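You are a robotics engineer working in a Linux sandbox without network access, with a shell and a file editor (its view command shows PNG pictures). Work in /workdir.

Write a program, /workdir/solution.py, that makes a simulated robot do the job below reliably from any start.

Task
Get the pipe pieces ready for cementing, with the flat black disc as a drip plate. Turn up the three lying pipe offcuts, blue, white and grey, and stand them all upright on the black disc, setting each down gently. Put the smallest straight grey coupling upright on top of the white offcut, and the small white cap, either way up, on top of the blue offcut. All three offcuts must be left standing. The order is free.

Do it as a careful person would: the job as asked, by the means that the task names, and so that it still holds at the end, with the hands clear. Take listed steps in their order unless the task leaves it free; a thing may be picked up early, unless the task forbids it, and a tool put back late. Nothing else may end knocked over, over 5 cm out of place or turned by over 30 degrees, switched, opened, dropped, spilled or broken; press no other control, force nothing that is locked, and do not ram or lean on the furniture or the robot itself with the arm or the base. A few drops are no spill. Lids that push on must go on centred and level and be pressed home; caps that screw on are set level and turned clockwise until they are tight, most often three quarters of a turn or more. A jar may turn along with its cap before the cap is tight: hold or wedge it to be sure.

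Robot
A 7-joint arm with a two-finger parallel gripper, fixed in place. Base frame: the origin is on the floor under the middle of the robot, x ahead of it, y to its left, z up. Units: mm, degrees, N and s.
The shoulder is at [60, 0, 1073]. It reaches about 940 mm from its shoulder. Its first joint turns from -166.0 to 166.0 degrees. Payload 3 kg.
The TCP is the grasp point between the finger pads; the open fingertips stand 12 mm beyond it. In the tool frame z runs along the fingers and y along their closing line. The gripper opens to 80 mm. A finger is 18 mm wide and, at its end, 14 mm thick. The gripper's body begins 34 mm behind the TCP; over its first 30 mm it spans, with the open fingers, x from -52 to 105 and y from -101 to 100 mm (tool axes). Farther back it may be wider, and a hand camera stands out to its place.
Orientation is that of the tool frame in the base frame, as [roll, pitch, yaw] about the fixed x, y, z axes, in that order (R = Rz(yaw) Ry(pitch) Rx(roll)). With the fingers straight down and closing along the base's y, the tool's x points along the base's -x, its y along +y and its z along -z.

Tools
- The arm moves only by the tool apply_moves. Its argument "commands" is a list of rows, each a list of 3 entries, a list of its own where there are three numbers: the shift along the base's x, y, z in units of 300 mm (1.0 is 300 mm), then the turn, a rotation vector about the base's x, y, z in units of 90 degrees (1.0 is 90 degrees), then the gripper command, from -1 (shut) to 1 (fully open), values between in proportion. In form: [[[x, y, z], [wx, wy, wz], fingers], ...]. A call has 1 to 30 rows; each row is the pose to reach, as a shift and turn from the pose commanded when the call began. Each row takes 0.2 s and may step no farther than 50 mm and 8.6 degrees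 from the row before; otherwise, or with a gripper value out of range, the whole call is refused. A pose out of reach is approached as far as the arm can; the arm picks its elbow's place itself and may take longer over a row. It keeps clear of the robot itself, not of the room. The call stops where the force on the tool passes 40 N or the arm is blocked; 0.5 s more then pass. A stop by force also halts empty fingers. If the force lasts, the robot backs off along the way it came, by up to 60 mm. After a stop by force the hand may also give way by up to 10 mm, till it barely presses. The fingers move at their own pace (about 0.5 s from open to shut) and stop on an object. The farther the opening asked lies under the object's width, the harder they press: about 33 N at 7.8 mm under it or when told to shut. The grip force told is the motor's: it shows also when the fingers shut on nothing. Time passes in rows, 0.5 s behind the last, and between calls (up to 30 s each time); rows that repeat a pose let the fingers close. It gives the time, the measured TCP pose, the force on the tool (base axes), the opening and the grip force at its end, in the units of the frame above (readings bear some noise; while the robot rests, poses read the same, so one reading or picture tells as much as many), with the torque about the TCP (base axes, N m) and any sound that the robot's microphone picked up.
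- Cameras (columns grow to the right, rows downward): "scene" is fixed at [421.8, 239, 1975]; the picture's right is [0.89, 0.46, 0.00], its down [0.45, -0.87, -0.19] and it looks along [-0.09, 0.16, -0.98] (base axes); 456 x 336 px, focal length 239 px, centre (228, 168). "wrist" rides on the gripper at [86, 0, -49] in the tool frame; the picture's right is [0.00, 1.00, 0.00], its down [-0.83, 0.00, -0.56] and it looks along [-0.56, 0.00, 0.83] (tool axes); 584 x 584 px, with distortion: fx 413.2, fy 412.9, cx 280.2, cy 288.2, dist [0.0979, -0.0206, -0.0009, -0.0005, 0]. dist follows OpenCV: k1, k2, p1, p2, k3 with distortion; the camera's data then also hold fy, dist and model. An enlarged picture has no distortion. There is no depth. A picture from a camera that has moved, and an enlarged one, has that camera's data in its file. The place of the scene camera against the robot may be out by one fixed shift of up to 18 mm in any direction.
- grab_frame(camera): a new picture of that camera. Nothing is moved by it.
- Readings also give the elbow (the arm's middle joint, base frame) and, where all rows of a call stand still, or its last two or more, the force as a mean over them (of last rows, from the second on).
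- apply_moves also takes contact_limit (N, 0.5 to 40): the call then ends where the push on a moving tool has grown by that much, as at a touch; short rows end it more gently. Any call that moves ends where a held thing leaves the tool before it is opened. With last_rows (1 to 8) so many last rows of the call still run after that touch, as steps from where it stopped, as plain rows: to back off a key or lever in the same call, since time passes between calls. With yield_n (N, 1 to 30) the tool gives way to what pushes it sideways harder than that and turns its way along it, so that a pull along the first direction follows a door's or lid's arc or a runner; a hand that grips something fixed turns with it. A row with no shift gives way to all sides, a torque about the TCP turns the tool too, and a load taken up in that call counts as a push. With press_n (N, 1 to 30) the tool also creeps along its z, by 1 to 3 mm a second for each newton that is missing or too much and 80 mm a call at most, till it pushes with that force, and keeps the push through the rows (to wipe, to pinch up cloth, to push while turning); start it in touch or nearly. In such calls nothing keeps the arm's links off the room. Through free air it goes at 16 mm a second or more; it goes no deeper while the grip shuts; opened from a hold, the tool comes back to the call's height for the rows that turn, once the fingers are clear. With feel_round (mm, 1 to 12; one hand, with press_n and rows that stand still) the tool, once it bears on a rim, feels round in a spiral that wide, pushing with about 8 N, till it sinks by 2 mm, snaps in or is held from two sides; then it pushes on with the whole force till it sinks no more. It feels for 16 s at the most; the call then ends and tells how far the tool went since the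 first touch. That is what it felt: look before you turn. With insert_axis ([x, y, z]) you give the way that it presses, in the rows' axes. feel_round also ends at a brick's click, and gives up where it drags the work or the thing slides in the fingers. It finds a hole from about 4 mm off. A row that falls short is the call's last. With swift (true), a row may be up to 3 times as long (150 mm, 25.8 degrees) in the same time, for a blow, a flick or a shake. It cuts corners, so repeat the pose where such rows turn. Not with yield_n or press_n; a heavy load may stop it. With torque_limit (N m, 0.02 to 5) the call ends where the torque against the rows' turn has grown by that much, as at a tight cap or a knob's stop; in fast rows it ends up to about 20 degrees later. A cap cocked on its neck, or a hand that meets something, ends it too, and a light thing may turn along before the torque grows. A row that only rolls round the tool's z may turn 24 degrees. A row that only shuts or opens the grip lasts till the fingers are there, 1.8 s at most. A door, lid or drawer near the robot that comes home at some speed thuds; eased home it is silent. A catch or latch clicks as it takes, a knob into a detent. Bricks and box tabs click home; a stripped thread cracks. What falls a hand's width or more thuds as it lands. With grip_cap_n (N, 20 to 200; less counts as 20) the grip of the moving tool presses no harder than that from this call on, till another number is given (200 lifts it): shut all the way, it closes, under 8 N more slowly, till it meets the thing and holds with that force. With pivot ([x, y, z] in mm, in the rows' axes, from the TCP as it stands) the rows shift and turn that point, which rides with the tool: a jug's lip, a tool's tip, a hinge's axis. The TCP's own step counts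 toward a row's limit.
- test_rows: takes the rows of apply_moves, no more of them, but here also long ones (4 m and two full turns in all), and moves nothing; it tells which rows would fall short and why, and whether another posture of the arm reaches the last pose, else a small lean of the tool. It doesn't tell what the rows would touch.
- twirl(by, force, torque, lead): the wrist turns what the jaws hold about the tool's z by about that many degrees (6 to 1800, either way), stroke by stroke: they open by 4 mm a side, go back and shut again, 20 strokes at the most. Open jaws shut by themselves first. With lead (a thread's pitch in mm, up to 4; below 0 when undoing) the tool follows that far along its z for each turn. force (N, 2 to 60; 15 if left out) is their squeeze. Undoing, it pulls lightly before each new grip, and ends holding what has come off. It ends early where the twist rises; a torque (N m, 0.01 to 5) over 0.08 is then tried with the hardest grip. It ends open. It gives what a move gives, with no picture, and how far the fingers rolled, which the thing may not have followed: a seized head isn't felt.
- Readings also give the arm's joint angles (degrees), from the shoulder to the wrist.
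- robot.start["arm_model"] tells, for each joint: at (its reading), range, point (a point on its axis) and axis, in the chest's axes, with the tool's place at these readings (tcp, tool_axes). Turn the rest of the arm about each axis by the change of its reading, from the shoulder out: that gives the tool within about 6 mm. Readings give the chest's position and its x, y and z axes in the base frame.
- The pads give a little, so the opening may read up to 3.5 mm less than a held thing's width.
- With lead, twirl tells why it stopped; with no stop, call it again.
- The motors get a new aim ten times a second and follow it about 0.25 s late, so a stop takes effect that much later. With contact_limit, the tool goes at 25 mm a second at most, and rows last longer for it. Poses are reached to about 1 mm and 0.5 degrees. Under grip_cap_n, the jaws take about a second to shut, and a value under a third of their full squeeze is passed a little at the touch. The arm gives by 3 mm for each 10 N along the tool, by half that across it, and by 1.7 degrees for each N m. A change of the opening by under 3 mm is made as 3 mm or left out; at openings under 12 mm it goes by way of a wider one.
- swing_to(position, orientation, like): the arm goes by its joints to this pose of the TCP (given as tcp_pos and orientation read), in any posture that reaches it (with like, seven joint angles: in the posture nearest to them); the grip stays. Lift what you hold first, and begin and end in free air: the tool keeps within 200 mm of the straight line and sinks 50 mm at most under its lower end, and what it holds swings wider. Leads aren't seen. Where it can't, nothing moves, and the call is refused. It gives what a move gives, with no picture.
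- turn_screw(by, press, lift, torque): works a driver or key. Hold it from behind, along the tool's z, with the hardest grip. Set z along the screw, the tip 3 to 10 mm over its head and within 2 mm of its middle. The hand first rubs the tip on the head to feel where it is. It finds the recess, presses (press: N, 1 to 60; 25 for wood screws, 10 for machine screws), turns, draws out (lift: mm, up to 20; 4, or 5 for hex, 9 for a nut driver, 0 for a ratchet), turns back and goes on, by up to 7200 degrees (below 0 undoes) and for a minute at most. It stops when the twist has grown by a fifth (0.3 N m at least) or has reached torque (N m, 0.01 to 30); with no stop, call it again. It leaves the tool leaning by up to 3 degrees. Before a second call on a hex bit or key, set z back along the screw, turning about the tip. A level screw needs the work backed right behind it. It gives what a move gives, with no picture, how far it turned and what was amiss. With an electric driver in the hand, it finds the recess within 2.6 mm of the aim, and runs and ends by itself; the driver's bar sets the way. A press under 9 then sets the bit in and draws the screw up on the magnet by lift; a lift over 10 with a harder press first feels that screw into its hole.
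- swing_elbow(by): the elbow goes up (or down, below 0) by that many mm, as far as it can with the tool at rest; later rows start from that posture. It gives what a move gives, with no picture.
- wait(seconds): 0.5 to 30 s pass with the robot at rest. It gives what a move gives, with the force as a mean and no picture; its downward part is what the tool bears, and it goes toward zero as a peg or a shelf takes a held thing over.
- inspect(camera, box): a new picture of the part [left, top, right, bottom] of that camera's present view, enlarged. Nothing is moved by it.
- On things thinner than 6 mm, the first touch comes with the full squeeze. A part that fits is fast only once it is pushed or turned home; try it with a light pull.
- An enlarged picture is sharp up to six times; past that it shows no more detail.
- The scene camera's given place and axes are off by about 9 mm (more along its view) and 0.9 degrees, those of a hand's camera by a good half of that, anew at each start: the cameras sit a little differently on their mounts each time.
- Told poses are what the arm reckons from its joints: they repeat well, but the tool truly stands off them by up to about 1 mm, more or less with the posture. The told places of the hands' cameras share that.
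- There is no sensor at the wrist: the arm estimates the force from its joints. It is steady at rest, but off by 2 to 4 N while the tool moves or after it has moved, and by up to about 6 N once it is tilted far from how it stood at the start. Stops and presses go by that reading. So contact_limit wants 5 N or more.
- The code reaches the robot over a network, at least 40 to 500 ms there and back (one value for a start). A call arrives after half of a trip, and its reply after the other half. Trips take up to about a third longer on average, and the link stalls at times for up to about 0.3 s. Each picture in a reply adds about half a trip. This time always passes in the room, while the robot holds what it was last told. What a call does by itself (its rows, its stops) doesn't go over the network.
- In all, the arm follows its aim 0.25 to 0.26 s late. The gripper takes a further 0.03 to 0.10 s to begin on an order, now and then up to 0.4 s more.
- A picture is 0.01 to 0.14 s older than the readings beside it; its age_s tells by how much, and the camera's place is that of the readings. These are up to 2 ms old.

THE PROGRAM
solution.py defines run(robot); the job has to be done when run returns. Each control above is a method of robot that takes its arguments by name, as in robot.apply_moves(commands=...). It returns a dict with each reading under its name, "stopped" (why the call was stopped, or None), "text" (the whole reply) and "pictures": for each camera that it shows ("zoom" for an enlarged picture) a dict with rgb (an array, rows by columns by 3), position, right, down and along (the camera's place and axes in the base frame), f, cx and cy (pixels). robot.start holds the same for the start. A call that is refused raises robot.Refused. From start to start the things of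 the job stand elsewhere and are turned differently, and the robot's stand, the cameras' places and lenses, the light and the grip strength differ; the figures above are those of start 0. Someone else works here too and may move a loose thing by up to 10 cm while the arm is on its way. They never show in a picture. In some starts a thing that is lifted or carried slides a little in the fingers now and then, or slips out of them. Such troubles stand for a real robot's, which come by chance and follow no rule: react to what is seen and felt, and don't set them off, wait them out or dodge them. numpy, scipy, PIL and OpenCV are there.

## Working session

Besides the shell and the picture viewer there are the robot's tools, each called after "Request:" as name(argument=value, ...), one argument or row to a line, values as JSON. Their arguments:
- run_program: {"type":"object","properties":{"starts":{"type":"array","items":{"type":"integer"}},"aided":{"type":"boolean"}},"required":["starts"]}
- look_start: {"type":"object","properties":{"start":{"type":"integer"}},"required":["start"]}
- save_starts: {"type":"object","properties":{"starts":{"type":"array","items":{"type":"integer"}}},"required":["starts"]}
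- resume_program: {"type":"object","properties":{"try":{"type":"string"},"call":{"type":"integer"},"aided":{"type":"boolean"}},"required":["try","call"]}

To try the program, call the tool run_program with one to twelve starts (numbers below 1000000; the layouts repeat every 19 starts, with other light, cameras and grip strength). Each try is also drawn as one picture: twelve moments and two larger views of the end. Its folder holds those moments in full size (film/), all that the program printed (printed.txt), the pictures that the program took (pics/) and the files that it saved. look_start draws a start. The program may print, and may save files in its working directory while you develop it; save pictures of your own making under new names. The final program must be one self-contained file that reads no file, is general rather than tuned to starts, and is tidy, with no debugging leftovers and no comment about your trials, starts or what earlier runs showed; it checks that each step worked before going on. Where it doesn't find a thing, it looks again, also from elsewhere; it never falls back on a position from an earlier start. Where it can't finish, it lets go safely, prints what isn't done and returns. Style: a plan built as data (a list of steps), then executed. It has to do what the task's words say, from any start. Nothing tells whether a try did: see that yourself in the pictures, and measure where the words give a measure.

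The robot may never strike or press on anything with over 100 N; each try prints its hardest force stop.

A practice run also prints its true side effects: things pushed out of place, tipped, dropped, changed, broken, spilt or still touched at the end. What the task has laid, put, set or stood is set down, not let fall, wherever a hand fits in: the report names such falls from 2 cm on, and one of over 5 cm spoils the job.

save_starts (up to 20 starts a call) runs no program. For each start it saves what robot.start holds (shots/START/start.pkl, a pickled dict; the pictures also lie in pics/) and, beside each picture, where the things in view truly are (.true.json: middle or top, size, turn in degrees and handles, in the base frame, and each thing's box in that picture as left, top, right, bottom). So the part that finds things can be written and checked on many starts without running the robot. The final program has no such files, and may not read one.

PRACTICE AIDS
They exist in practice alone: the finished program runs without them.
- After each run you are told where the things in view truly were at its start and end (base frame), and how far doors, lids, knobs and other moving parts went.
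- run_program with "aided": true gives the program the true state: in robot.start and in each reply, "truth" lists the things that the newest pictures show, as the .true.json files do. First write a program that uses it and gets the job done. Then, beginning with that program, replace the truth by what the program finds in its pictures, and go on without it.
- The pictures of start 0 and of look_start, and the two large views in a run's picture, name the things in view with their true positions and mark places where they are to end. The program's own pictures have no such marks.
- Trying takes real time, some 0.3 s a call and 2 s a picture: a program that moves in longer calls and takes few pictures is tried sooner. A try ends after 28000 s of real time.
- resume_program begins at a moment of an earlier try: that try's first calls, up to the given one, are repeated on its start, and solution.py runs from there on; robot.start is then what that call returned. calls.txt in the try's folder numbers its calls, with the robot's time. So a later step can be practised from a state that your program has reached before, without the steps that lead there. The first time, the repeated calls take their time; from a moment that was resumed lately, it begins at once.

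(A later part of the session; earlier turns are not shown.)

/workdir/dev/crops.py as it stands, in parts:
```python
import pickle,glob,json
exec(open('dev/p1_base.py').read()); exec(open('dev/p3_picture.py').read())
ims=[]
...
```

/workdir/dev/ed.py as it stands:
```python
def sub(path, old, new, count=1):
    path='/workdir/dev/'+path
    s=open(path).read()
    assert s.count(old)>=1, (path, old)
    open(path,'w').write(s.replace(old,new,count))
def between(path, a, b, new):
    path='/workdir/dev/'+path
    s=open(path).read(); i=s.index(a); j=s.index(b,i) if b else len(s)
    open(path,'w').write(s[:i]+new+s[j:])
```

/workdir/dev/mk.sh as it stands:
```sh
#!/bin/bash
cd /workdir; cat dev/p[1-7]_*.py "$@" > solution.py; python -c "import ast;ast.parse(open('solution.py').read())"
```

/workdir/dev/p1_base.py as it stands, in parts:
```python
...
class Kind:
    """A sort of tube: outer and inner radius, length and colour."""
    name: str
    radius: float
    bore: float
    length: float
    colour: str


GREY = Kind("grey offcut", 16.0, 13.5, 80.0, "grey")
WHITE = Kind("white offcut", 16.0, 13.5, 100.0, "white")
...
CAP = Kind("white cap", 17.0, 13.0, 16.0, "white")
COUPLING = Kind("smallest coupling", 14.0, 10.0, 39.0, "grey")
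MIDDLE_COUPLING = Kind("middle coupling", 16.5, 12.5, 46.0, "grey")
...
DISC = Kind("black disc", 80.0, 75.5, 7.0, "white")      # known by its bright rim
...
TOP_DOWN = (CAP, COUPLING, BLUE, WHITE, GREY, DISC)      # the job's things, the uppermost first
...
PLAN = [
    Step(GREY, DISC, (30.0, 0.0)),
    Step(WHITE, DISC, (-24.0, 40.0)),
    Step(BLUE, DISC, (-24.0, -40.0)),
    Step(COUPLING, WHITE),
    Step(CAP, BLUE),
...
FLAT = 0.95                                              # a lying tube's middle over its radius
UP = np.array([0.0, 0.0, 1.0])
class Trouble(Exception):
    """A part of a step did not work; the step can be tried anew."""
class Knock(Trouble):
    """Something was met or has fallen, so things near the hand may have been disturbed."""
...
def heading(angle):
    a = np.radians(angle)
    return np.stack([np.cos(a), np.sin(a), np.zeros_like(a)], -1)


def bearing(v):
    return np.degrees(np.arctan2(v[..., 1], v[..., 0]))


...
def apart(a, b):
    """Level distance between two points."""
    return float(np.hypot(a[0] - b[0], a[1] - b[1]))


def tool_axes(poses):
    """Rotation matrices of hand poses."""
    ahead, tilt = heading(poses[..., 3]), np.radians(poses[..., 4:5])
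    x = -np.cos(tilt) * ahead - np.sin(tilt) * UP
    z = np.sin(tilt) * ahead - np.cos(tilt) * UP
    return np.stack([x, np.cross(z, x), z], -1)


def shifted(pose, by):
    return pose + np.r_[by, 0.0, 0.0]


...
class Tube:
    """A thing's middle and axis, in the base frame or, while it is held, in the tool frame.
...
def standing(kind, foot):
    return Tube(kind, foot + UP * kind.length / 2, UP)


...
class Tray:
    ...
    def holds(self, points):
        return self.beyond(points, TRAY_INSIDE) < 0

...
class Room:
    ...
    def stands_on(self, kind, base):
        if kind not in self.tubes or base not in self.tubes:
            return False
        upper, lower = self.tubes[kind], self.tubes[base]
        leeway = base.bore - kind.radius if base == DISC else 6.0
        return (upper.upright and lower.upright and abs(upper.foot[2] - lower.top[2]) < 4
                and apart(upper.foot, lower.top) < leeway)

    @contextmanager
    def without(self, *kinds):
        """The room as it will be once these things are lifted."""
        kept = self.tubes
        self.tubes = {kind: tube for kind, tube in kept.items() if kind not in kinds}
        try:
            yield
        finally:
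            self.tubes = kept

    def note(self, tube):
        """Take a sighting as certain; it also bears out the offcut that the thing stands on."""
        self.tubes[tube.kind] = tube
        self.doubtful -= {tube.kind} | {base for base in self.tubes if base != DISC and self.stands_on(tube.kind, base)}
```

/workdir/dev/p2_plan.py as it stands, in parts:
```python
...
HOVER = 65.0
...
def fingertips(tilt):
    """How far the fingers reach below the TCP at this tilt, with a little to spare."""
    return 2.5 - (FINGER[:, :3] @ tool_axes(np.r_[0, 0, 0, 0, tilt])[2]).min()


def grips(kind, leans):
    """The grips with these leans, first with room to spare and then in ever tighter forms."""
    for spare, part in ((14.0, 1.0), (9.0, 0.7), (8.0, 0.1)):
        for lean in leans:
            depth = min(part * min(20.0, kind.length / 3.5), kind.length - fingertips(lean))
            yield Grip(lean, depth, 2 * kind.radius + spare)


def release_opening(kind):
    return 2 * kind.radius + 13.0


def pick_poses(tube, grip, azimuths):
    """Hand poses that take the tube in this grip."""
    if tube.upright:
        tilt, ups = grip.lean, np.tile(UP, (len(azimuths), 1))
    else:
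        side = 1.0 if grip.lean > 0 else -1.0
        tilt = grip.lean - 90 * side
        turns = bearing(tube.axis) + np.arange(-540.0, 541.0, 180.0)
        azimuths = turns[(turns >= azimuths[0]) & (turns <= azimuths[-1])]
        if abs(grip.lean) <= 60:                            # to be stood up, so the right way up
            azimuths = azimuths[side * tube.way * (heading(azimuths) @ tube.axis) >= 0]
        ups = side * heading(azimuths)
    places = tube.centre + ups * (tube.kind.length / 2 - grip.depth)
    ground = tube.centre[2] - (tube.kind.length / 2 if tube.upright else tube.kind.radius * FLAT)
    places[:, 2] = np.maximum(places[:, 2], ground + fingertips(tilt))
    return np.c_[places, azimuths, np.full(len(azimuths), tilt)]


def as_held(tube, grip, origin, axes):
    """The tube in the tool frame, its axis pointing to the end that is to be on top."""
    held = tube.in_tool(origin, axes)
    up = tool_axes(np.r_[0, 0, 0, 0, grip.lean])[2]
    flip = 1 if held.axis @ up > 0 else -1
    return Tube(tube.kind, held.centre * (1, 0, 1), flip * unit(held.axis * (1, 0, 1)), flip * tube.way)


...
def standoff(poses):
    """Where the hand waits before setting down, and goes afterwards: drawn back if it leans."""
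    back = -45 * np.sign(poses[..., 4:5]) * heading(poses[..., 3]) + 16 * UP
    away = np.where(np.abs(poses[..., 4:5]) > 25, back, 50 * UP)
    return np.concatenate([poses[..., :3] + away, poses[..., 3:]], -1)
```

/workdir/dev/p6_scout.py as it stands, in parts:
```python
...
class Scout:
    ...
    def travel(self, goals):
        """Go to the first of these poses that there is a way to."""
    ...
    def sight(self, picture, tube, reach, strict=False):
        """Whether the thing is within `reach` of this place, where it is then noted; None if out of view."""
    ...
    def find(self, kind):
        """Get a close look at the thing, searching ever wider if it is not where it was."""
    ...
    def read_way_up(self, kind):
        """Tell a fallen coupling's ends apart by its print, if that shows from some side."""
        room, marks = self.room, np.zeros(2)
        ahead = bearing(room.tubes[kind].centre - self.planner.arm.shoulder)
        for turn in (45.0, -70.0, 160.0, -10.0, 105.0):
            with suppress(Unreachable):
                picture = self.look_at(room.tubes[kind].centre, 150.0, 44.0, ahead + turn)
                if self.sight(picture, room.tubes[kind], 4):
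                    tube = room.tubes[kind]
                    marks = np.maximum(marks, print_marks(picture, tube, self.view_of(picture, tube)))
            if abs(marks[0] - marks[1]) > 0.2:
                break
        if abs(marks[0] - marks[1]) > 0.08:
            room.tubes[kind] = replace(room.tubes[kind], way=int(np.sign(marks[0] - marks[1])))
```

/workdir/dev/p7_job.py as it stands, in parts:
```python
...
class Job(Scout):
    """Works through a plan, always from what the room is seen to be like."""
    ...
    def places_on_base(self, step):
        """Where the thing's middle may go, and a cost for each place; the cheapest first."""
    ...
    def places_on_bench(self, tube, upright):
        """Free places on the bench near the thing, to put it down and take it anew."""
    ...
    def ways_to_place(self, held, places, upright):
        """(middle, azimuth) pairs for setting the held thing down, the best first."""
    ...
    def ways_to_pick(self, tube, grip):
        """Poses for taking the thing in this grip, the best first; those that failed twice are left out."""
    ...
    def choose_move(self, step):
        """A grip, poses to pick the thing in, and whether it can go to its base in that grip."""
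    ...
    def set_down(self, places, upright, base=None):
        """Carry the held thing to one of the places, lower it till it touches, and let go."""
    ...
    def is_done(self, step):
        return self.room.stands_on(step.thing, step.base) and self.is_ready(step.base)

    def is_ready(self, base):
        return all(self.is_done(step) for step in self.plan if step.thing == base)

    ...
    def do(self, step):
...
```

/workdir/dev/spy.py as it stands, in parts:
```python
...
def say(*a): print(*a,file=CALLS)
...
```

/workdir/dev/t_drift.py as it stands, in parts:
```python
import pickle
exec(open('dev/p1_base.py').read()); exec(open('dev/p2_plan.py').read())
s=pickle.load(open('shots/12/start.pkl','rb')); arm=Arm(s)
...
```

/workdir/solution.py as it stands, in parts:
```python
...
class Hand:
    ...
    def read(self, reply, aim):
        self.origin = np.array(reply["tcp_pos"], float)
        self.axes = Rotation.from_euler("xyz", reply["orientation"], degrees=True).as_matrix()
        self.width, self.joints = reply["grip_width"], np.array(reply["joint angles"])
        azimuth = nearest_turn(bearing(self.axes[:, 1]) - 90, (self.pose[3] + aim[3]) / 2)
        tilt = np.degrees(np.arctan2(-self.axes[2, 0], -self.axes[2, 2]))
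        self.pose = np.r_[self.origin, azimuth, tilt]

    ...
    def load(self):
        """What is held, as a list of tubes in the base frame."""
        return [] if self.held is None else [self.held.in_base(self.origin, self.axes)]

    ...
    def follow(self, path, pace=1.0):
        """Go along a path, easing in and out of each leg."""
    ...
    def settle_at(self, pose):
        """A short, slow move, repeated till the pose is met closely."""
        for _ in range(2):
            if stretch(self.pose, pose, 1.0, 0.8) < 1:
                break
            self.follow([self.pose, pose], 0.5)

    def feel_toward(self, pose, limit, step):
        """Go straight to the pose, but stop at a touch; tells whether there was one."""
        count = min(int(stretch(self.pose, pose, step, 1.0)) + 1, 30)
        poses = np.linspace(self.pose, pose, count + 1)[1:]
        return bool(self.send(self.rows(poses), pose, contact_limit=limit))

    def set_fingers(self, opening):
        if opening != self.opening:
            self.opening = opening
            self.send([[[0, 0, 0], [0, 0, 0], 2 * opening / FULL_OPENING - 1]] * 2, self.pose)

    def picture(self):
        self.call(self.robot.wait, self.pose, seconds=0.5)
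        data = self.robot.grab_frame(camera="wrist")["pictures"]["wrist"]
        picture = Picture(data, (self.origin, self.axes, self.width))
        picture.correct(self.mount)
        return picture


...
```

```bash
cd /workdir; cat dev/p7_job.py dev/spy.py dev/lib.py dev/t_tray.py dev/see.py dev/t_label.py
```

```text
# --------------------------------------------------------------------------- doing the job

MOST_MISHAPS = 8                                         # for any one step


class Job(Scout):
    """Works through a plan, always from what the room is seen to be like."""

    def __init__(self, robot, plan):
        super().__init__(robot)
        self.plan = plan
        self.mishaps = Counter()
        self.failed_picks = []

    # ---- choosing how to take a thing and where to put it

    def places_on_base(self, step):
        """Where the thing's middle may go, and a cost for each place; the cheapest first."""
        base, rise = self.room.tubes[step.base], UP * step.thing.length / 2
        if step.base != DISC:
            return (base.top + rise)[None], np.zeros(1)
        ahead = bearing(base.centre - self.planner.arm.shoulder)
        wished = {other.thing: base.top + other.spot[0] * heading(ahead) + other.spot[1] * heading(ahead + 90)
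                  for other in self.plan if other.base == DISC and not self.is_done(other)}
        feet = np.vstack([wished.pop(step.thing)] + [base.top + out * heading(ahead + np.arange(0.0, 360, 600 / out))
                                                     for out in (15, 30, 48)])
        free = self.free_around(feet + 12 * UP, step.thing, DISC)
        cost = np.linalg.norm(feet - feet[0], axis=1) / 12 + np.maximum(48 - free, 0) / 2
        for spot in wished.values():
            cost += np.maximum(64 - np.linalg.norm(feet - spot, axis=1), 0) / 4
        best = ranked(np.where(free > 30, cost, np.inf))
        return feet[best] + rise, cost[best]

    def places_on_bench(self, tube, upright):
        """Free places on the bench near the thing, to put it down and take it anew."""
        room = self.room
        feet = room.bench.point(np.arange(110.0, 340, 45)[:, None], np.arange(*room.span, 40)).reshape(-1, 3)
        free = self.free_around(feet + 3 * UP, tube.kind) - (0 if upright else tube.kind.length / 2)
        reach = np.linalg.norm((feet - self.planner.arm.shoulder)[:, :2], axis=1)
        cost = (np.linalg.norm((feet - tube.centre)[:, :2], axis=1) / 200 + np.abs(reach - 600) / 200
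                + np.maximum(120 - free, 0) / 15)
        best = ranked(np.where(free > 45, cost, np.inf))[:12]
        return feet[best] + UP * (tube.kind.length / 2 if upright else tube.kind.radius * FLAT), cost[best]

    def free_around(self, points, *ignored):
        """Distance from the points to the tray and to the other things."""
        free = [tube.distance(points) for kind, tube in self.room.tubes.items() if kind not in ignored]
        return np.min(free + [self.room.tray.beyond(points, TRAY_OUTSIDE)], axis=0)

    def ways_to_place(self, held, places, upright):
        """(middle, azimuth) pairs for setting the held thing down, the best first."""
        places = list(zip(*places))
        for first in range(0, len(places), 8):
            centres, azimuths, costs = map(np.array, zip(*[
                (centre, azimuth, cost) for centre, cost in places[first:first + 8]
                for azimuth in self.planner.azimuths(centre)]))
            poses = place_poses(held, centres, azimuths, upright)
            costs = costs + self.planner.rate(standoff(poses), poses, hand_shape(release_opening(held.kind)))
            if np.isfinite(costs).any():
                return [(centres[i], azimuths[i]) for i in ranked(costs)]
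        return []

    def ways_to_pick(self, tube, grip):
        """Poses for taking the thing in this grip, the best first; those that failed twice are left out."""
        poses = pick_poses(tube, grip, self.planner.azimuths(tube.centre, 7.5))
        if not len(poses):
            return poses
        failures = np.array([sum(stretch(pose, failed, 15, 15) < 1 for failed in self.failed_picks) for pose in poses])
        cost = self.planner.rate(poses + (0, 0, HOVER, 0, 0), poses, hand_shape(grip.opening))
        cost += np.where(failures < 2, failures, np.inf) + np.abs(poses[:, 3] - self.hand.pose[3]) / 1000
        return poses[ranked(cost)]

    def choose_move(self, step):
        """A grip, poses to pick the thing in, and whether it can go to its base in that grip."""
        tube = self.room.tubes[step.thing]
        if not tube.upright:
            leans = (42, 46, 38, 52, 58), (-60,), (90, 75, 60)
        elif step.base == DISC:
            leans = (35, 45, 20), (-35,), (0, -20, 20, -40)
        elif self.room.tray.holds(tube.centre):
            leans = (-15, 8, 0), (-30, -38), (8, 0, 16, -15, -25, 25, -35, 35, -45)
        else:
            leans = (-38, -30, -45), (-15, 8, 0), (8, 0, 16, -15, -30)
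        for direct, choices in zip((True, True, False), leans):
            for grip in grips(tube.kind, choices):
                poses = self.ways_to_pick(tube, grip)
                if len(poses):
                    held = as_held(tube, grip, poses[0, :3], tool_axes(poses[0]))
                    places = self.places_on_base(step) if direct else self.places_on_bench(tube, tube.upright)
                    del self.room.tubes[step.thing]
                    ways = self.ways_to_place(held, places, direct or tube.upright)
                    self.room.tubes[step.thing] = tube
                    if ways:
                        return grip, poses, direct
        raise Trouble(f"found no way to take the {tube.kind.name}")

    # ---- picking and placing

    def pick(self, kind, grip, poses):
        hand, room = self.hand, self.room
        self.failed_picks.append(poses[0])
        hand.set_fingers(grip.opening)
        hover = self.travel(poses + (0, 0, HOVER, 0, 0))
        if not self.sight(hand.picture(), room.tubes[kind], 8):
            raise Trouble(f"the {kind.name} is not under the hand")
        tube = room.tubes[kind]
        poses = pick_poses(tube, grip, hover[3] + np.array([-20.0, 0.0, 20.0]))
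        pose = poses[np.abs(poses[:, 3] - hover[3]).argmin()]
        hand.settle_at(shifted(pose, 0.7 * HOVER * UP))
        if not hand.feel_toward(pose, 10, 5.0):
            hand.settle_at(pose)
        elif hand.pose[2] < pose[2] + 8:                    # the fingertips are on the ground already
            hand.settle_at(shifted(hand.pose, 2 * UP))
        else:
            raise Knock(f"the fingers met something over the {kind.name}")
        if self.sight(hand.picture(), tube, 3) is False:
            raise Trouble(f"the {kind.name} is not between the fingers")
        held = as_held(tube, grip, hand.origin, hand.axes)
        hand.set_fingers(0.0)
        if abs(hand.width - 2 * kind.radius + 1.0) > 3.0:
            hand.set_fingers(grip.opening)
            raise Knock(f"the fingers did not close on the {kind.name}")
        hand.held = held
        del room.tubes[kind]
        self.failed_picks.pop()
        hand.follow([hand.pose, shifted(pose, 25 * UP)], 0.6)

    def measure_load(self, picture):
        fit = fit_load(picture, self.hand.held)
        if fit.support > 0.4:
            self.hand.held = replace(fit.tube, centre=fit.tube.centre * (1, 0, 1))

    def set_down(self, places, upright, base=None):
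        """Carry the held thing to one of the places, lower it till it touches, and let go."""
        hand, room, kind = self.hand, self.room, self.hand.held.kind
        self.measure_load(hand.picture())
        ways = self.ways_to_place(hand.held, places, upright)
        if not ways:
            raise Unreachable(f"found no place for the {kind.name}")
        goals = standoff(place_poses(hand.held, *map(np.array, zip(*ways)), upright))
        centre, azimuth = ways[np.abs(goals - self.travel(goals)).sum(1).argmin()]
        picture = hand.picture()
        if base is not None:
            before = room.tubes[base]
            if self.sight(picture, before, 8) is False:
                room.doubtful.add(base)
                raise Trouble(f"the {base.name} is not under the {kind.name}")
            centre = centre + room.tubes[base].centre - before.centre
        for height in (13.0, 6.0):
            self.measure_load(picture)
            (pose,) = place_poses(hand.held, [centre], [azimuth], upright)
            if self.planner.gap(pose[None], hand_shape(release_opening(kind)))[0] < -3:
                raise Trouble(f"the {kind.name} has slid too far in the fingers")
            hand.settle_at(shifted(pose, height * UP))
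            picture = hand.picture() if height > 10 else None
        if not hand.feel_toward(shifted(pose, -10 * UP), 5, 0.8):
            hand.follow([hand.pose, shifted(pose, 25 * UP)], 0.5)
            raise Knock(f"the {kind.name} met nothing to stand on")
        room.tubes[kind] = Tube(kind, centre, UP if upright else unit(hand.load[0].axis * (1, 1, 0)))
        room.doubtful.add(kind)
        hand.held = None
        hand.set_fingers(release_opening(kind))
        hand.follow([hand.pose, standoff(hand.pose)], 0.5)
        self.sight(hand.picture(), room.tubes[kind], 5, strict=True)

    def put_aside(self):
        """Set the held thing on the bench, standing or lying, whichever is nearer to how it is held."""
        (tube,) = self.hand.load
        steep = abs(tube.axis[2]) > 0.7 or tube.kind.length < 50 and abs(tube.axis[2]) > 0.3
        try:
            self.set_down(self.places_on_bench(tube, steep), steep)
        except Unreachable:
            self.set_down(self.places_on_bench(tube, not steep), not steep)

    # ---- working through the plan

    def is_done(self, step):
        return self.room.stands_on(step.thing, step.base) and self.is_ready(step.base)

    def is_ready(self, base):
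        return all(self.is_done(step) for step in self.plan if step.thing == base)

    def next_step(self):
        """The first step that is open and can be tried; one that keeps failing lets the others go first."""
        steps = [step for step in self.plan if not self.is_done(step) and self.is_ready(step.base)
                 and self.mishaps[step.thing] < MOST_MISHAPS]
        return min(steps, key=lambda step: self.mishaps[step.thing] // 3, default=None)

    def do(self, step):
        hand = self.hand
        if step.base not in self.room.tubes:
            self.find(step.base)
        if hand.held is None:
            self.find(step.thing)
            if self.is_done(step):
                return
            grip, poses, direct = self.choose_move(step)
            self.pick(step.thing, grip, poses)
            if not direct:
                self.mishaps[step.thing] += 0.5
                return self.put_aside()
        try:
            self.set_down(self.places_on_base(step), True, step.base)
        except Unreachable:
            self.mishaps[step.thing] += 1
            self.put_aside()

    def recover(self, trouble):
        """After a mishap: back away, and doubt whatever may have been knocked."""
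        hand, room = self.hand, self.room
        if hand.dropped is not None:
            kind, place = hand.dropped.kind, hand.dropped.centre
            place = np.r_[place[:2], room.ground(place) + FLAT * kind.radius]
            room.tubes[kind], hand.dropped = Tube(kind, place, heading(hand.pose[3])), None
            room.doubtful.add(kind)
        if isinstance(trouble, Knock):
            room.doubtful |= {kind for kind, tube in room.tubes.items()
                              if kind in TOP_DOWN and apart(tube.centre, hand.origin) < 150}
        if self.planner.gap(hand.pose[None], hand.shape)[0] < 20:
            ways_out = [[hand.pose, away] for away in (shifted(hand.pose, 50 * UP), standoff(hand.pose))]
            with suppress(Trouble):
                hand.follow(max(ways_out, key=lambda path: self.planner.gap(sampled(path)[1:], hand.shape).min()), 0.5)

    def attempt(self, subject, action, *arguments):
        """Run one piece of work; a mishap is told, counted against its subject and recovered from."""
        try:
            action(*arguments)
            return True
        except Trouble as trouble:
            print(f"Trying again: {trouble}.")
            self.mishaps[subject] += 1
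            self.recover(trouble)
            return False

    def work(self):
        hand, room = self.hand, self.room
        if not any(self.attempt(None, self.survey) for _ in range(4)):
            return
        reviewed = False
        for _ in range(MOST_MISHAPS * 12):
            step = self.next_step()
            in_doubt = [kind for kind in TOP_DOWN if kind in room.doubtful and self.mishaps[kind] < MOST_MISHAPS
                        and (step is None or kind != step.thing)]
            if in_doubt:
                self.attempt(in_doubt[0], self.find, in_doubt[0])
            elif hand.held is not None and (step is None or step.thing != hand.held.kind):
                self.attempt(hand.held.kind, self.put_aside)
            elif step is not None:
                self.attempt(step.thing, self.do, step)
                reviewed = False
            elif not reviewed:
                room.doubtful |= set(TOP_DOWN)
                reviewed = True
            else:
                return

    def let_go(self):
        """Lower whatever is still held onto what is below, open the fingers and lift the hand."""
        hand = self.hand
        if hand.held is not None:
            kind = hand.held.kind
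            while hand.pose[2] > self.room.bench.top and not hand.feel_toward(shifted(hand.pose, -40 * UP), 6, 2.0):
                pass
            hand.held = None
            hand.set_fingers(release_opening(kind))
            hand.follow([hand.pose, standoff(hand.pose)], 0.5)


def run(robot):
    job = Job(robot, PLAN)
    try:
        job.work()
    finally:
        with suppress(Trouble):
            job.let_go()
    for step in PLAN:
        if not job.is_done(step) or step.thing in job.room.doubtful:
            print(f"Not done: the {step.thing.name} is not seen standing on the {step.base.name}.")


# ---- development hook: logs only, the job never sees the truth
import pickle, time, traceback
_NAMES={(32,100):WHITE,(32,80):GREY,(32,130):BLUE,(34,16):CAP,(28,39):COUPLING,(33,46):MIDDLE_COUPLING,(40,56):LARGE_COUPLING,(150,6):DISC}
CALLS=open('moves.txt','w',buffering=1)
def say(*a): print(*a,file=CALLS)
def pk(t): return (t.kind.name,t.centre,t.axis)
class Spy:
    def __init__(s,robot): s.r=robot; s.start=robot.start; s.Refused=robot.Refused; s.truth={}; s.note(robot.start); s.log=[]; s.tag=[]; s.t=0
    def note(s,r):
        for t in r.get('truth',[]):
            k='size' in t and _NAMES.get((int(t['size'][0]),int(t['size'][2])))
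            if k:
                o=s.truth.get(k.name); h=getattr(s,'__dict__').get('job') and s.job.hand.held
                if o and np.linalg.norm(np.array(o['centre'])-t['centre'])>4 and not (h and h.kind==k): say('  TRUTH moved',k.name,o['centre'],'->',t['centre'],t['tilt'])
                s.truth[k.name]=t
            if t['name']=='parts tray':
                o=s.truth.get('tray')
                if o and np.linalg.norm(np.array(o['centre'])-t['centre'])>4: say('  TRUTH moved tray',o['centre'],'->',t['centre'])
                s.truth['tray']=t
    def __getattr__(s,n):
        def f(**k):
            r=getattr(s.r,n)(**k)
            if n=='test_rows':
                if 'would fall short' in r: say('   TEST',r['text'][:300].replace('\n',' '))
                return r
            s.note(r)
            if n=='grab_frame':
                j=s.job; say(f'  PIC {len(s.log)}','/'.join(s.tag))
                s.log.append(dict(data=r['pictures']['wrist'],last=s.last,truth=dict(s.truth),held=j.hand.held and pk(j.hand.held),tag='/'.join(s.tag),mount=j.hand.mount,
                                  room=dict(tubes=[pk(t) for t in j.room.tubes.values()],doubtful=[k.name for k in j.room.doubtful],bench=j.room.bench.__dict__,tray=j.room.tray and j.room.tray.__dict__,warmth=j.room.warmth),sights=[]))
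            else:
                s.last={a:r[a] for a in ('tcp_pos','orientation','grip_width','joint angles')}; s.t=r['time_s']
                if n!='wait': say('    ',r['time_s'],len(k['commands']) if 'commands' in k else n,r['tcp_pos'],r['orientation'],r['force'],r['grip_width'],np.round(r['joint angles']).astype(int).tolist(),r['stopped'] or '',[(a,r[a]) for a in r if a not in ('stopped','text','time_s','tcp_pos','orientation','force','ft_torque','grip_width','grip_force','joint angles','elbow',"joints allow a turn about the tool's z of",'chest position','chest axes','truth','pictures','mean force')] or '')
            return r
        return f
def _tagged(name):
    inner=getattr(Job,name)
    def f(s,*a,**k):
        spy=s.hand.robot; label=name+''.join(' '+x.name for x in a if isinstance(x,Kind))+''.join(' '+x.thing.name for x in a if isinstance(x,Step))
        spy.tag.append(label); say('>',spy.t,'/'.join(spy.tag))
        try:
            r=inner(s,*a,**k)
            if name=='choose_move': say('  MOVE',r[0],r[1][0].round(),r[2])
            if name=='calibrate': say('  MOUNT',s.hand.mount.round(2))
            if name=='survey': say('  ROOM',s.room.bench,s.room.tray,{k.name:t.centre.round(1).tolist() for k,t in s.room.tubes.items()},len(s.room.lookalikes),s.room.span,s.room.warmth)
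            return r
        except Trouble as e:
            say('  TROUBLE',e); raise
        finally: spy.tag.pop()
    setattr(Job,name,f)
for _n in ('survey','calibrate','find','choose_move','pick','set_down','put_aside','recover'): _tagged(_n)
_refit,_fit_load,_solve,_sight,_colour=refit,fit_load,solve_mount,Job.sight,has_its_colour
LAST={}
def refit(*a): LAST['fit']=_refit(*a); LAST['col']=None; return LAST['fit']
def has_its_colour(*a): LAST['col']=bool(_colour(*a)); return LAST['col']
def _err(tube):
    t=SPY.truth.get(tube.kind.name)
    return '' if t is None else f"err {(tube.centre-t['centre']).round(1)} tilt {np.degrees(np.arccos(np.clip(tube.axis[2],-1,1))):.0f}/{t['tilt']}"
def sight(s,picture,tube,reach,strict=False):
    r=_sight(s,picture,tube,reach,strict); f=LAST['fit']; SPY.log[-1]['sights'].append(pk(f.tube))
    say(f"  SIGHT {tube.kind.name} {'strict' if strict else 'loose'} {'YES' if r else 'no' if r is False else 'unseen'} s={f.support:.2f} e={f.ends:.2f} sh={f.share:.2f} col={LAST['col']} shift={(f.tube.centre-tube.centre).round(1)}",_err(f.tube)); return r
Job.sight=sight
def fit_load(picture,held):
    f=_fit_load(picture,held); b=f.tube.in_base(*picture.hand[:2]); SPY.log[-1]['sights'].append(pk(b))
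    say(f"  LOAD {held.kind.name} s={f.support:.2f} change={(f.tube.centre-held.centre).round(1)} {np.degrees(np.arccos(min(1,f.tube.axis@held.axis))):.1f}",_err(b)); return f
def solve_mount(*a):
    r=_solve(*a); say('  SOLVE',r[0].round(2),r[1].round(1),round(r[2],2)); return r
_run=run
def run(robot):
    global SPY
    SPY=spy=Spy(robot); init=Job.__init__
    def keep(s,*a): spy.job=s; s.hand=Hand(spy); init(s,*a)
    Job.__init__=keep
    try: _run(spy)
    finally:
        say('END',spy.t); print('robot time',spy.t,'pictures',len(spy.log)); pickle.dump(spy.log,open('log.pkl','wb'))
import pickle,glob,time,sys
for f in sorted(glob.glob('/workdir/dev/p[1-4]_*.py')): exec(open(f).read())
KINDS_BY_NAME={k.name:k for k in (GREY,WHITE,BLUE,CAP,COUPLING,MIDDLE_COUPLING,LARGE_COUPLING,DISC)}
def true_tube(kind,t):
    c=np.array(t['centre'],float)
    if t['tilt']<45 or t['tilt']>135: return Tube(kind,c,UP)
    return Tube(kind,c,heading(np.array(t['yaw']+90.0)))
def load(run):
    L=pickle.load(open(run+'/log.pkl','rb'))
    for l in L:
        ax=Rotation.from_euler('xyz',l['last']['orientation'],degrees=True).as_matrix()
        l['pic']=Picture(l['data'],(np.array(l['last']['tcp_pos']),ax,l['last']['grip_width']))
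    return L
def draw(pic,tubes,scale=1):
    im=cv2.resize(pic.data['rgb'][...,::-1].copy(),None,fx=scale,fy=scale,interpolation=cv2.INTER_CUBIC)
    for t in tubes:
        p,w=outline(t.kind,t.centre[None],t.axis[None],pic.origin)
        for a,b in zip(p[0],w[0]):
            if np.linalg.norm(b)>0:
                u,v=((pic.project(np.array([a-.25*b,a+.25*b]))+.5)*scale-.5)
                cv2.line(im,tuple((u*16).astype(int)),tuple((v*16).astype(int)),(0,255,0),1,cv2.LINE_AA,4)
    return im
def sheet(ims,n=4,size=400,name='pics/sheet.png'):
    ims=[cv2.resize(i,(size,size),interpolation=cv2.INTER_AREA) for i in ims]
    while len(ims)%n: ims.append(np.zeros_like(ims[0]))
    cv2.imwrite(name,np.vstack([np.hstack(ims[i:i+n]) for i in range(0,len(ims),n)]))
np.set_printoptions(precision=2,suppress=True,linewidth=170)
Z=np.zeros(3)
def calibrated(run):
    L=load(run); S=[]
    for l in L:
        if l['tag']!='calib': continue
        p=l['pic']; t=true_tube(CAP,l['truth'][CAP.name])
        f=fit_tube(p,t,[(16*a,Z) for a in np.eye(3)],p.open_view).tube
        S.append((p,(f.centre-p.origin)@p.axes))
    m,c,e=solve_mount(S,868.)
    for l in L: l['pic'].correct(m)
    return L
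def truths(l): return {k:true_tube(k,l['truth'][n]) for n,k in KINDS_BY_NAME.items() if n in l['truth']}
import pickle,glob,time,sys
for f in sorted(glob.glob('/workdir/dev/p[1-7]_*.py')): exec(open(f).read())
NAMES={(32,100):WHITE,(32,80):GREY,(32,130):BLUE,(34,16):CAP,(28,39):COUPLING,(33,46):MIDDLE_COUPLING,(40,56):LARGE_COUPLING,(150,6):DISC}
import json
class R: pass
def make(n):
    """A job with the true room of a saved start."""
    r=R(); r.start=pickle.load(open(f'shots/{n}/start.pkl','rb')); job=Job(r,PLAN); room=job.room
    T={}
    for t in json.load(open(f'shots/{n}/pics/000_scene.true.json'))['things']:
        k='size' in t and NAMES.get((int(t['size'][0]),int(t['size'][2])))
        if k: T[k]=t
    yaw=T[WHITE]['yaw']+90; w=np.r_[T[WHITE]['centre'][:2],860.]
    room.bench=Bench(yaw,w@heading(yaw)-130+6,doubt=10); room.tray=Tray(w+110*heading(yaw)+330*heading(yaw+90),yaw+3)
    def loc(u,v,z): return room.tray.centre+u*heading(yaw+3)+v*heading(yaw+93)+z*UP
    room.tubes={MIDDLE_COUPLING:standing(MIDDLE_COUPLING,loc(-91,125,4)),LARGE_COUPLING:standing(LARGE_COUPLING,loc(-26,60,4)),COUPLING:standing(COUPLING,loc(-32,133,4))}
    for k in (WHITE,GREY,BLUE): room.tubes[k]=Tube(k,np.array(T[k]['centre']),heading(yaw))
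    for k in (CAP,DISC): room.tubes[k]=standing(k,np.r_[T[k]['centre'][:2],860.])
    places=room.bench.along(np.array([room.tray.centre]+[t.centre for t in room.tubes.values()])); room.span=places.min(),places.max()
    return job,loc
if __name__=='__main__':
    job,loc=make(int(sys.argv[1])); room=job.room
    room.tubes={MIDDLE_COUPLING:standing(MIDDLE_COUPLING,loc(-91,125,4)),LARGE_COUPLING:standing(LARGE_COUPLING,loc(-26,60,4))}
    for v in range(175,20,-15):
        row=''
        for u in range(-125,70,15):
            t=standing(COUPLING,loc(u,v,4))
            if np.hypot(u+32,v-133)>105: row+='     '; continue
            if min(o.distance(t.centre) for k,o in room.tubes.items() if k!=COUPLING)<22: row+='    #'; continue
            room.tubes[COUPLING]=t; ok='    -'
            for g in grips(COUPLING,(8,0,16,-15,-25,25,-35,35,-45)):
                if len(job.ways_to_pick(t,g)): ok=f'{g.lean:4d}'+('  ,.'[int(g.opening<42)+2*int(g.opening<37)] if g.opening!=37 else ','); break
            row+=ok
        print(f'{v:4d}',row,flush=True)
# see.py RUN:idx[,idx] ... [-z]  : pictures with the fitted outlines (zoomed on the last fit with -z)
exec(open('/workdir/dev/lib.py').read())
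zoom='-z' in sys.argv; plain='-p' in sys.argv; ims=[]
for a in sys.argv[1:]:
    if a[0]=='-': continue
    run,idx=a.split(':'); L=load('runs/'+run)
    for i in map(int,idx.split(',')):
        l=L[i]; p=l['pic']; p.correct(l['mount']); T=[Tube(KINDS_BY_NAME[n],c,x) for n,c,x in l['sights']]
        im=draw(p,[] if plain else T,2 if zoom else 1)
        if zoom and T:
            u,v=np.clip(p.project(T[0].centre)*2,0,1168).astype(int); im=np.pad(im,((250,250),(250,250),(0,0)))[v:v+500,u:u+500].copy()
        im=cv2.resize(im,(400,400),interpolation=cv2.INTER_AREA); cv2.putText(im,f"{run[-7:]} {i} {l['tag'][-24:]}",(5,18),0,0.55,(0,255,255),1); ims.append(im)
sheet(ims,4,400)
exec(open('/workdir/dev/lib.py').read())
ims=[]
for run in sys.argv[1:]:
    for i,l in enumerate(load(run)):
        p=l['pic']; p.correct(l['mount']); t=l['truth'].get(COUPLING.name)
        if not t: continue
        c=np.array(t['centre']); d=np.linalg.norm(c-p.origin)
        if d>210 or not p.shows(p.project(c[None]))[0]: continue
        if abs(unit(p.origin-c)[2])>0.8 and t['tilt'] not in range(80,100): continue
        rel=(bearing(p.origin-c)-t['yaw']+180)%360-180
        u,v=p.project(c).astype(int); h=int(32*p.data['f']/d)
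        im=np.pad(p.data['rgb'][...,::-1],((h,h),(h,h),(0,0)))[v:v+2*h,u:u+2*h]
        im=cv2.resize(im,(250,250),interpolation=cv2.INTER_CUBIC); im=(255*(im/255.)**0.6).astype(np.uint8)
        cv2.putText(im,f"{run[-2:]}:{i} rel{rel:.0f} t{t['tilt']}",(3,14),0,0.5,(0,255,255),1); ims.append((rel,im))
ims.sort(key=lambda a:a[0]); print(len(ims)); k=max(1,len(ims)//24+1)
sheet([i for _,i in ims[::k]],6,250)
```

```bash
cd /workdir; cat > /tmp/e1.py <<'EOF'
exec(open('/workdir/dev/ed.py').read())
sub('p1_base.py','''    """A sort of tube: outer and inner radius, length and colour."""''','''    """A sort of tube: outer and inner radius, length, colour, and whether print marks its upper end."""''')
sub('p1_base.py','''    colour: str

''','''    colour: str
    marked: bool = False

''')
sub('p1_base.py','''39.0, "grey")''','''39.0, "grey", marked=True)''')
sub('p1_base.py','''    @contextmanager
''','''    def landed(self, tube):
        """Where a thing that has left the fingers most likely is."""
        ground = np.r_[tube.centre[:2], self.ground(tube.centre)]
        tops = [other.top for kind, other in self.tubes.items()
                if kind != DISC and other.upright and apart(other.top, tube.foot) < 10]
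        for foot in tops + [ground]:
            if tube.upright and abs(tube.foot[2] - foot[2]) < 30:
                return replace(standing(tube.kind, foot), way=tube.way)
        return Tube(tube.kind, ground + FLAT * tube.kind.radius * UP, heading(bearing(tube.axis)))

    @contextmanager
''')
sub('p2_plan.py','''    places[:, 2] = np.maximum(places[:, 2], ground + fingertips(tilt))
''','''    places[:, 2] = np.maximum(places[:, 2], ground + fingertips(tilt))
    if tube.upright and tube.way < 0:                       # to be laid down, so short of its axis
        places -= 4.5 * np.sign(tilt) * heading(azimuths)
''')
sub('p6_scout.py','''        if abs(marks[0] - marks[1]) > 0.08:
            room.tubes[kind] = replace(room.tubes[kind], way=int(np.sign(marks[0] - marks[1])))
''','''        if abs(marks[0] - marks[1]) > 0.08:
            room.tubes[kind] = replace(room.tubes[kind], way=1 if marks[0] > marks[1] else -1)
        elif room.tubes[kind].upright:                      # its print cannot be lying underneath
            room.tubes[kind] = replace(room.tubes[kind], way=1)
''')
sub('p7_job.py','''MOST_MISHAPS = 8                                         # for any one step
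''','''MOST_MISHAPS = 10                                        # for any one thing
ELBOW_ROOM = 140.0                                       # things this close may bar the way to another

# Leans for taking a thing, in groups; the most wished first.
TO_TURN_UP = (42, 46, 38, 52, 58), (-60,)
ONTO_DISC = (35, 45, 20), (-35,)
OUT_OF_TRAY = (-15, 8, 0), (-30, -38), (16, 25, 35)
ONTO_OFFCUT = (-38, -30, -45), (-15, 8, 0), (16, 25, 35)
TO_LAY_DOWN = (42, 50, 36), (-45,)
TO_SHIFT_STANDING = ((8, 0, 16, -15, -25, 25, -35, 35, -45),)
TO_SHIFT_LYING = ((90, 75, 60, -75),)
''')
between('p7_job.py','    def choose_move(','    def measure_load','''    def choose_grip(self, kind, step=None):
        """A grip and poses that take the thing to its base or, failing that, aside; None if there are none."""
        room, tube = self.room, self.room.tubes[kind]
        options = []                                        # leans, places and whether it ends upright
        if tube.upright and tube.way < 0:
            options.append((TO_LAY_DOWN, self.places_on_bench(tube, False), False))
        elif step is not None and self.is_ready(step.base):
            leans = (TO_TURN_UP if not tube.upright else ONTO_DISC if step.base == DISC
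                     else OUT_OF_TRAY if room.tray.holds(tube.centre) else ONTO_OFFCUT)
            options.append((leans, self.places_on_base(step), True))
        options.append((TO_SHIFT_STANDING if tube.upright else TO_SHIFT_LYING,
                        self.places_on_bench(tube, tube.upright), tube.upright))
        for leans, places, upright in options:
            for grip in (grip for group in leans for grip in grips(kind, group)):
                poses = self.ways_to_pick(tube, grip)
                with room.without(kind):
                    if len(poses) and self.ways_to_place(as_held(tube, grip, poses[0, :3], tool_axes(poses[0])),
                                                         places, upright):
                        return grip, poses
        return None

    # ---- picking and placing

    def take(self, kind, step=None, spared=()):
        """Pick the thing up, after putting aside what stands on it or leaves no way to it."""
        room = self.room
        while True:
            laden = any(room.stands_on(other, kind) for other in TOP_DOWN)
            choice = None if laden else self.choose_grip(kind, step)
            if choice is not None:
                return self.pick(kind, *choice)
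            gaps = {other: apart(tube.centre, room.tubes[kind].centre) for other, tube in room.tubes.items()
                    if other in TOP_DOWN and other not in (kind, DISC, *spared)}
            near = [other for other in sorted(gaps, key=gaps.get) if gaps[other] < ELBOW_ROOM]
            with room.without(*near):
                if not near or self.choose_grip(kind) is None:
                    raise Trouble(f"found no way to take the {kind.name}")
            spared += (near[0],)
            self.find(near[0])
            self.take(near[0], None, spared + (kind,))
            self.put_aside()
            self.find(kind)

    def pick(self, kind, grip, poses):
        hand, room = self.hand, self.room
        self.failed_picks.append(poses[0])
        hand.set_fingers(grip.opening)
        hover = self.travel(poses + (0, 0, HOVER, 0, 0))
        if self.sight(hand.picture(), room.tubes[kind], 8) is False:
            raise Trouble(f"the {kind.name} is not under the hand")
        tube = room.tubes[kind]
        poses = pick_poses(tube, grip, hover[3] + np.array([-20.0, 0.0, 20.0]))
        pose = poses[np.abs(poses[:, 3] - hover[3]).argmin()]
        hand.settle_at(shifted(pose, 0.7 * HOVER * UP))
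        if not hand.feel_toward(pose, 10, 5.0):
            hand.settle_at(pose)
        elif hand.pose[2] < pose[2] + 8:                    # the fingertips are on the ground already
            hand.settle_at(shifted(hand.pose, 2 * UP))
        else:
            raise Knock(f"the fingers met something over the {kind.name}")
        held = as_held(tube, grip, hand.origin, hand.axes)
        hand.set_fingers(0.0)
        if abs(hand.width - 2 * kind.radius) > 4.2:
            hand.set_fingers(grip.opening)
            raise Knock(f"the fingers did not close on the {kind.name}")
        hand.held = held
        del room.tubes[kind]
        self.failed_picks.pop()
        hand.follow([hand.pose, shifted(pose, 25 * UP)], 0.6)

''')
sub('p7_job.py','''            self.hand.held = replace(fit.tube, centre=fit.tube.centre * (1, 0, 1))
''','''            self.hand.held = replace(fit.tube, centre=np.clip(fit.tube.centre, (-np.inf, -2, -np.inf), (np.inf, 2, np.inf)))
''')
between('p7_job.py','        room.tubes[kind] = Tube(kind, centre, UP if upright','    # ---- working through','''        placed = Tube(kind, centre, UP if upright else heading(bearing(hand.load[0].axis)), hand.held.way)
        room.tubes[kind], hand.held = placed, None
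        room.doubtful.add(kind)
        hand.set_fingers(release_opening(kind))
        hand.follow([hand.pose, standoff(hand.pose)], 0.5)
        if self.sight(hand.picture(), placed, 5, strict=True):
            room.note(placed)

    def put_aside(self):
        """Set the held thing on the bench: standing if it is held about upright, else lying."""
        (tube,) = self.hand.load
        steep = abs(tube.axis[2]) > (0.3 if tube.kind.length < 50 else 0.7) and tube.way >= 0
        try:
            self.set_down(self.places_on_bench(tube, steep), steep)
        except Unreachable:
            self.set_down(self.places_on_bench(tube, not steep), not steep)

''')
sub('p7_job.py','''        return self.room.stands_on(step.thing, step.base) and self.is_ready(step.base)
''','''        return (self.room.stands_on(step.thing, step.base) and self.is_ready(step.base)
                and (not step.thing.marked or self.room.tubes[step.thing].way > 0))
''')
between('p7_job.py','    def do(self, step):','        if isinstance(trouble, Knock):','''    def do(self, step):
        hand, room = self.hand, self.room
        if step.base not in room.tubes:
            self.find(step.base)
        if hand.held is None:
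            self.find(step.thing)
            if step.thing.marked and room.tubes[step.thing].way == 0:
                self.read_way_up(step.thing)
            if self.is_done(step):
                return
            self.take(step.thing, step)
        if self.is_ready(step.base) and hand.held.way >= 0:
            with suppress(Unreachable):
                return self.set_down(self.places_on_base(step), True, step.base)
        self.mishaps[step.thing] += 1
        self.put_aside()

    def recover(self, trouble):
        """After a mishap: back away, and doubt whatever may have been knocked."""
        hand, room = self.hand, self.room
        if hand.dropped is not None:
            room.tubes[hand.dropped.kind] = room.landed(hand.dropped)
            room.doubtful.add(hand.dropped.kind)
            hand.dropped = None
''')
sub('spy.py',"len(s.room.lookalikes)","len(s.room.elbows)")
sub('spy.py',"""if name=='choose_move': say('  MOVE',r[0],r[1][0].round(),r[2])""","""if name=='choose_grip': say('  GRIP',r and (r[0],r[1][0].round()))
            if name in ('read_way_up','find') and a[0]==COUPLING: say('  WAY',s.room.tubes[COUPLING].way,s.room.tubes[COUPLING].axis.round(2),{x:spy.truth.get(COUPLING.name,{}).get(x) for x in ('tilt','yaw')})""")
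sub('spy.py',"'choose_move','pick'","'choose_grip','read_way_up','pick'")
sub('spy.py',"def solve_mount(*a):","""_marks=print_marks
def print_marks(*a):
    r=_marks(*a); say('  MARKS',r.round(3)); return r
def solve_mount(*a):""")
EOF
python /tmp/e1.py; grep -n lookalike dev/*.py; dev/mk.sh dev/spy.py; python -m pyflakes solution.py 2>/dev/null | head; ls runs
```

```text
002_start12
003_start2
007_start12
008_start12
009_start12
010_start0
010_start1
010_start2
010_start3
011_start1
011_start3
012_start0
012_start12
012_start2
012_start3
012_start4
012_start5
```

```bash
cd /workdir; cat > dev/force.py <<'EOF'
# dev only: practise the coupling's flip
PLAN[:]=[PLAN[1],PLAN[3]]
_survey=Job.survey
def survey(s):
    _survey(s); s.room.tubes[COUPLING]=replace(s.room.tubes[COUPLING],way=-1); s.flipped=False
Job.survey=survey
_sd=Job.set_down
def set_down(s,places,upright,base=None):
    kind=s.hand.held.kind; _sd(s,places,upright,base)
    if kind==COUPLING and (base is not None or s.flipped and not upright):
        s.room.tubes[COUPLING]=replace(s.room.tubes[COUPLING],way=0); s.flipped=True
Job.set_down=set_down
MOST_MISHAPS=14
EOF
dev/mk.sh dev/spy.py dev/force.py
```

```text
(no output)
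```

Request:
run_program(
  starts=[1,7,6],
  aided=true,
)

```text
start 1: the program ran to its end; ended at 506 s after 330 calls; force stops 0; side effects: none; picture: runs/013_start1/film.png
truly, at the start (base frame, mm): pipe offcut middle [438.0, 354.0, 875.0], turned -45.0 degrees; reactor disc middle [617.0, 482.0, 863.0], turned 40.0 degrees; pipe coupling middle [163.0, 729.0, 884.0], turned -136.0 degrees; pipe offcut middle [566.0, 241.0, 875.0], turned -45.0 degrees; pipe offcut middle [668.0, 103.0, 875.0], turned -45.0 degrees; end cap middle [518.0, 403.0, 868.0], turned -21.0 degrees
truly, at the end (base frame, mm): pipe offcut middle [572.0, 497.0, 917.0], turned 44.0 degrees; reactor disc middle [617.0, 482.0, 863.0], turned 40.0 degrees; pipe coupling middle [575.0, 495.0, 987.0], turned 98.0 degrees; pipe offcut middle [566.0, 241.0, 875.0], turned -45.0 degrees; pipe offcut middle [668.0, 103.0, 875.0], turned -45.0 degrees; end cap middle [518.0, 403.0, 868.0], turned -21.0 degrees
robot time 506.0 pictures 59

start 7: the program ran to its end; ended at 500 s after 324 calls; force stops 0; side effects: coupling tipped; picture: runs/013_start7/film.png
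truly, at the start (base frame, mm): pipe offcut middle [560.0, -110.0, 875.0], turned -90.0 degrees; reactor disc middle [914.0, -189.0, 863.0], turned -174.0 degrees; pipe coupling middle [631.0, 351.0, 884.0], turned 179.0 degrees; pipe offcut middle [570.0, -280.0, 875.0], turned -90.0 degrees; pipe offcut middle [545.0, -450.0, 875.0], turned -90.0 degrees; end cap middle [578.0, -355.0, 868.0], turned 81.0 degrees
truly, at the end (base frame, mm): pipe offcut middle [900.0, -145.0, 917.0], turned -100.0 degrees; reactor disc middle [914.0, -189.0, 863.0], turned -174.0 degrees; pipe coupling middle [685.0, -128.0, 874.0], turned 34.0 degrees; pipe offcut middle [570.0, -280.0, 875.0], turned -90.0 degrees; pipe offcut middle [545.0, -450.0, 875.0], turned -90.0 degrees; end cap middle [578.0, -355.0, 868.0], turned 81.0 degrees; cable gland middle [925.0, -100.0, 1219.0], turned 123.0 degrees; small parts bin middle [925.0, -100.0, 1230.0], turned -180.0 degrees; flare nut middle [925.0, -210.0, 1214.0], turned 56.0 degrees; small parts bin middle [925.0, -210.0, 1230.0], turned -180.0 degrees; thread tape middle [925.0, -320.0, 1212.0], turned -64.0 degrees; small parts bin middle [925.0, -320.0, 1230.0], turned -180.0 degrees; thread tape middle [925.0, 120.0, 1182.0], turned 124.0 degrees; small parts bin middle [925.0, 120.0, 1200.0], turned -180.0 degrees; parts tray middle [670.0, 220.0, 915.0], turned -177.0 degrees
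Trying again: the white offcut is not under the smallest coupling.
Trying again: the white offcut is not under the smallest coupling.
Trying again: the white offcut is not under the smallest coupling.
Trying again: the white offcut is not under the smallest coupling.
Trying again: the white offcut is not under the smallest coupling.
Trying again: the white offcut is not under the smallest coupling.
Trying again: the white offcut is not under the smallest coupling.
Trying again: the white offcut is not under the smallest coupling.
Trying again: the white offcut is not under the smallest coupling.
Trying again: the white offcut is not under the smallest coupling.
Trying again: the white offcut is not under the smallest coupling.
Trying again: the white offcut is not under the smallest coupling.
Not done: the smallest coupling is not seen standing on the white offcut.
robot time 499.1 pictures 74

start 6: the program ran to its end; ended at 320 s after 211 calls; force stops 0; side effects: none; picture: runs/013_start6/film.png
truly, at the start (base frame, mm): pipe offcut middle [474.0, 247.0, 875.0], turned -45.0 degrees; reactor disc middle [692.0, 298.0, 863.0], turned 99.0 degrees; pipe coupling middle [198.0, 623.0, 884.0], turned -136.0 degrees; pipe offcut middle [601.0, 134.0, 875.0], turned -45.0 degrees; pipe offcut middle [704.0, -4.0, 875.0], turned -45.0 degrees; end cap middle [521.0, 76.0, 868.0], turned 74.0 degrees
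truly, at the end (base frame, mm): pipe offcut middle [652.0, 325.0, 917.0], turned 43.0 degrees; reactor disc middle [692.0, 298.0, 863.0], turned 99.0 degrees; pipe coupling middle [482.0, 230.0, 880.0], turned -147.0 degrees; pipe offcut middle [601.0, 134.0, 875.0], turned -45.0 degrees; pipe offcut middle [704.0, -4.0, 875.0], turned -45.0 degrees; end cap middle [521.0, 76.0, 868.0], turned 74.0 degrees; small parts bin middle [803.0, 435.0, 1230.0], turned -135.0 degrees; small parts bin middle [725.0, 513.0, 1230.0], turned -135.0 degrees; small parts bin middle [880.0, 357.0, 1230.0], turned -135.0 degrees; pipe elbow middle [418.0, 553.0, 883.0], turned -122.0 degrees
Trying again: the smallest coupling is not under the hand.
Trying again: found no place for the smallest coupling.
Trying again: found no place for the smallest coupling.
Trying again: found no place for the smallest coupling.
Trying again: found no place for the smallest coupling.
Trying again: found no place for the smallest coupling.
Trying again: found no place for the smallest coupling.
Trying again: found no place for the smallest coupling.
Trying again: found no place for the smallest coupling.
Trying again: found no place for the smallest coupling.
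Not done: the smallest coupling is not seen standing on the white offcut.
robot time 319.4 pictures 53
```

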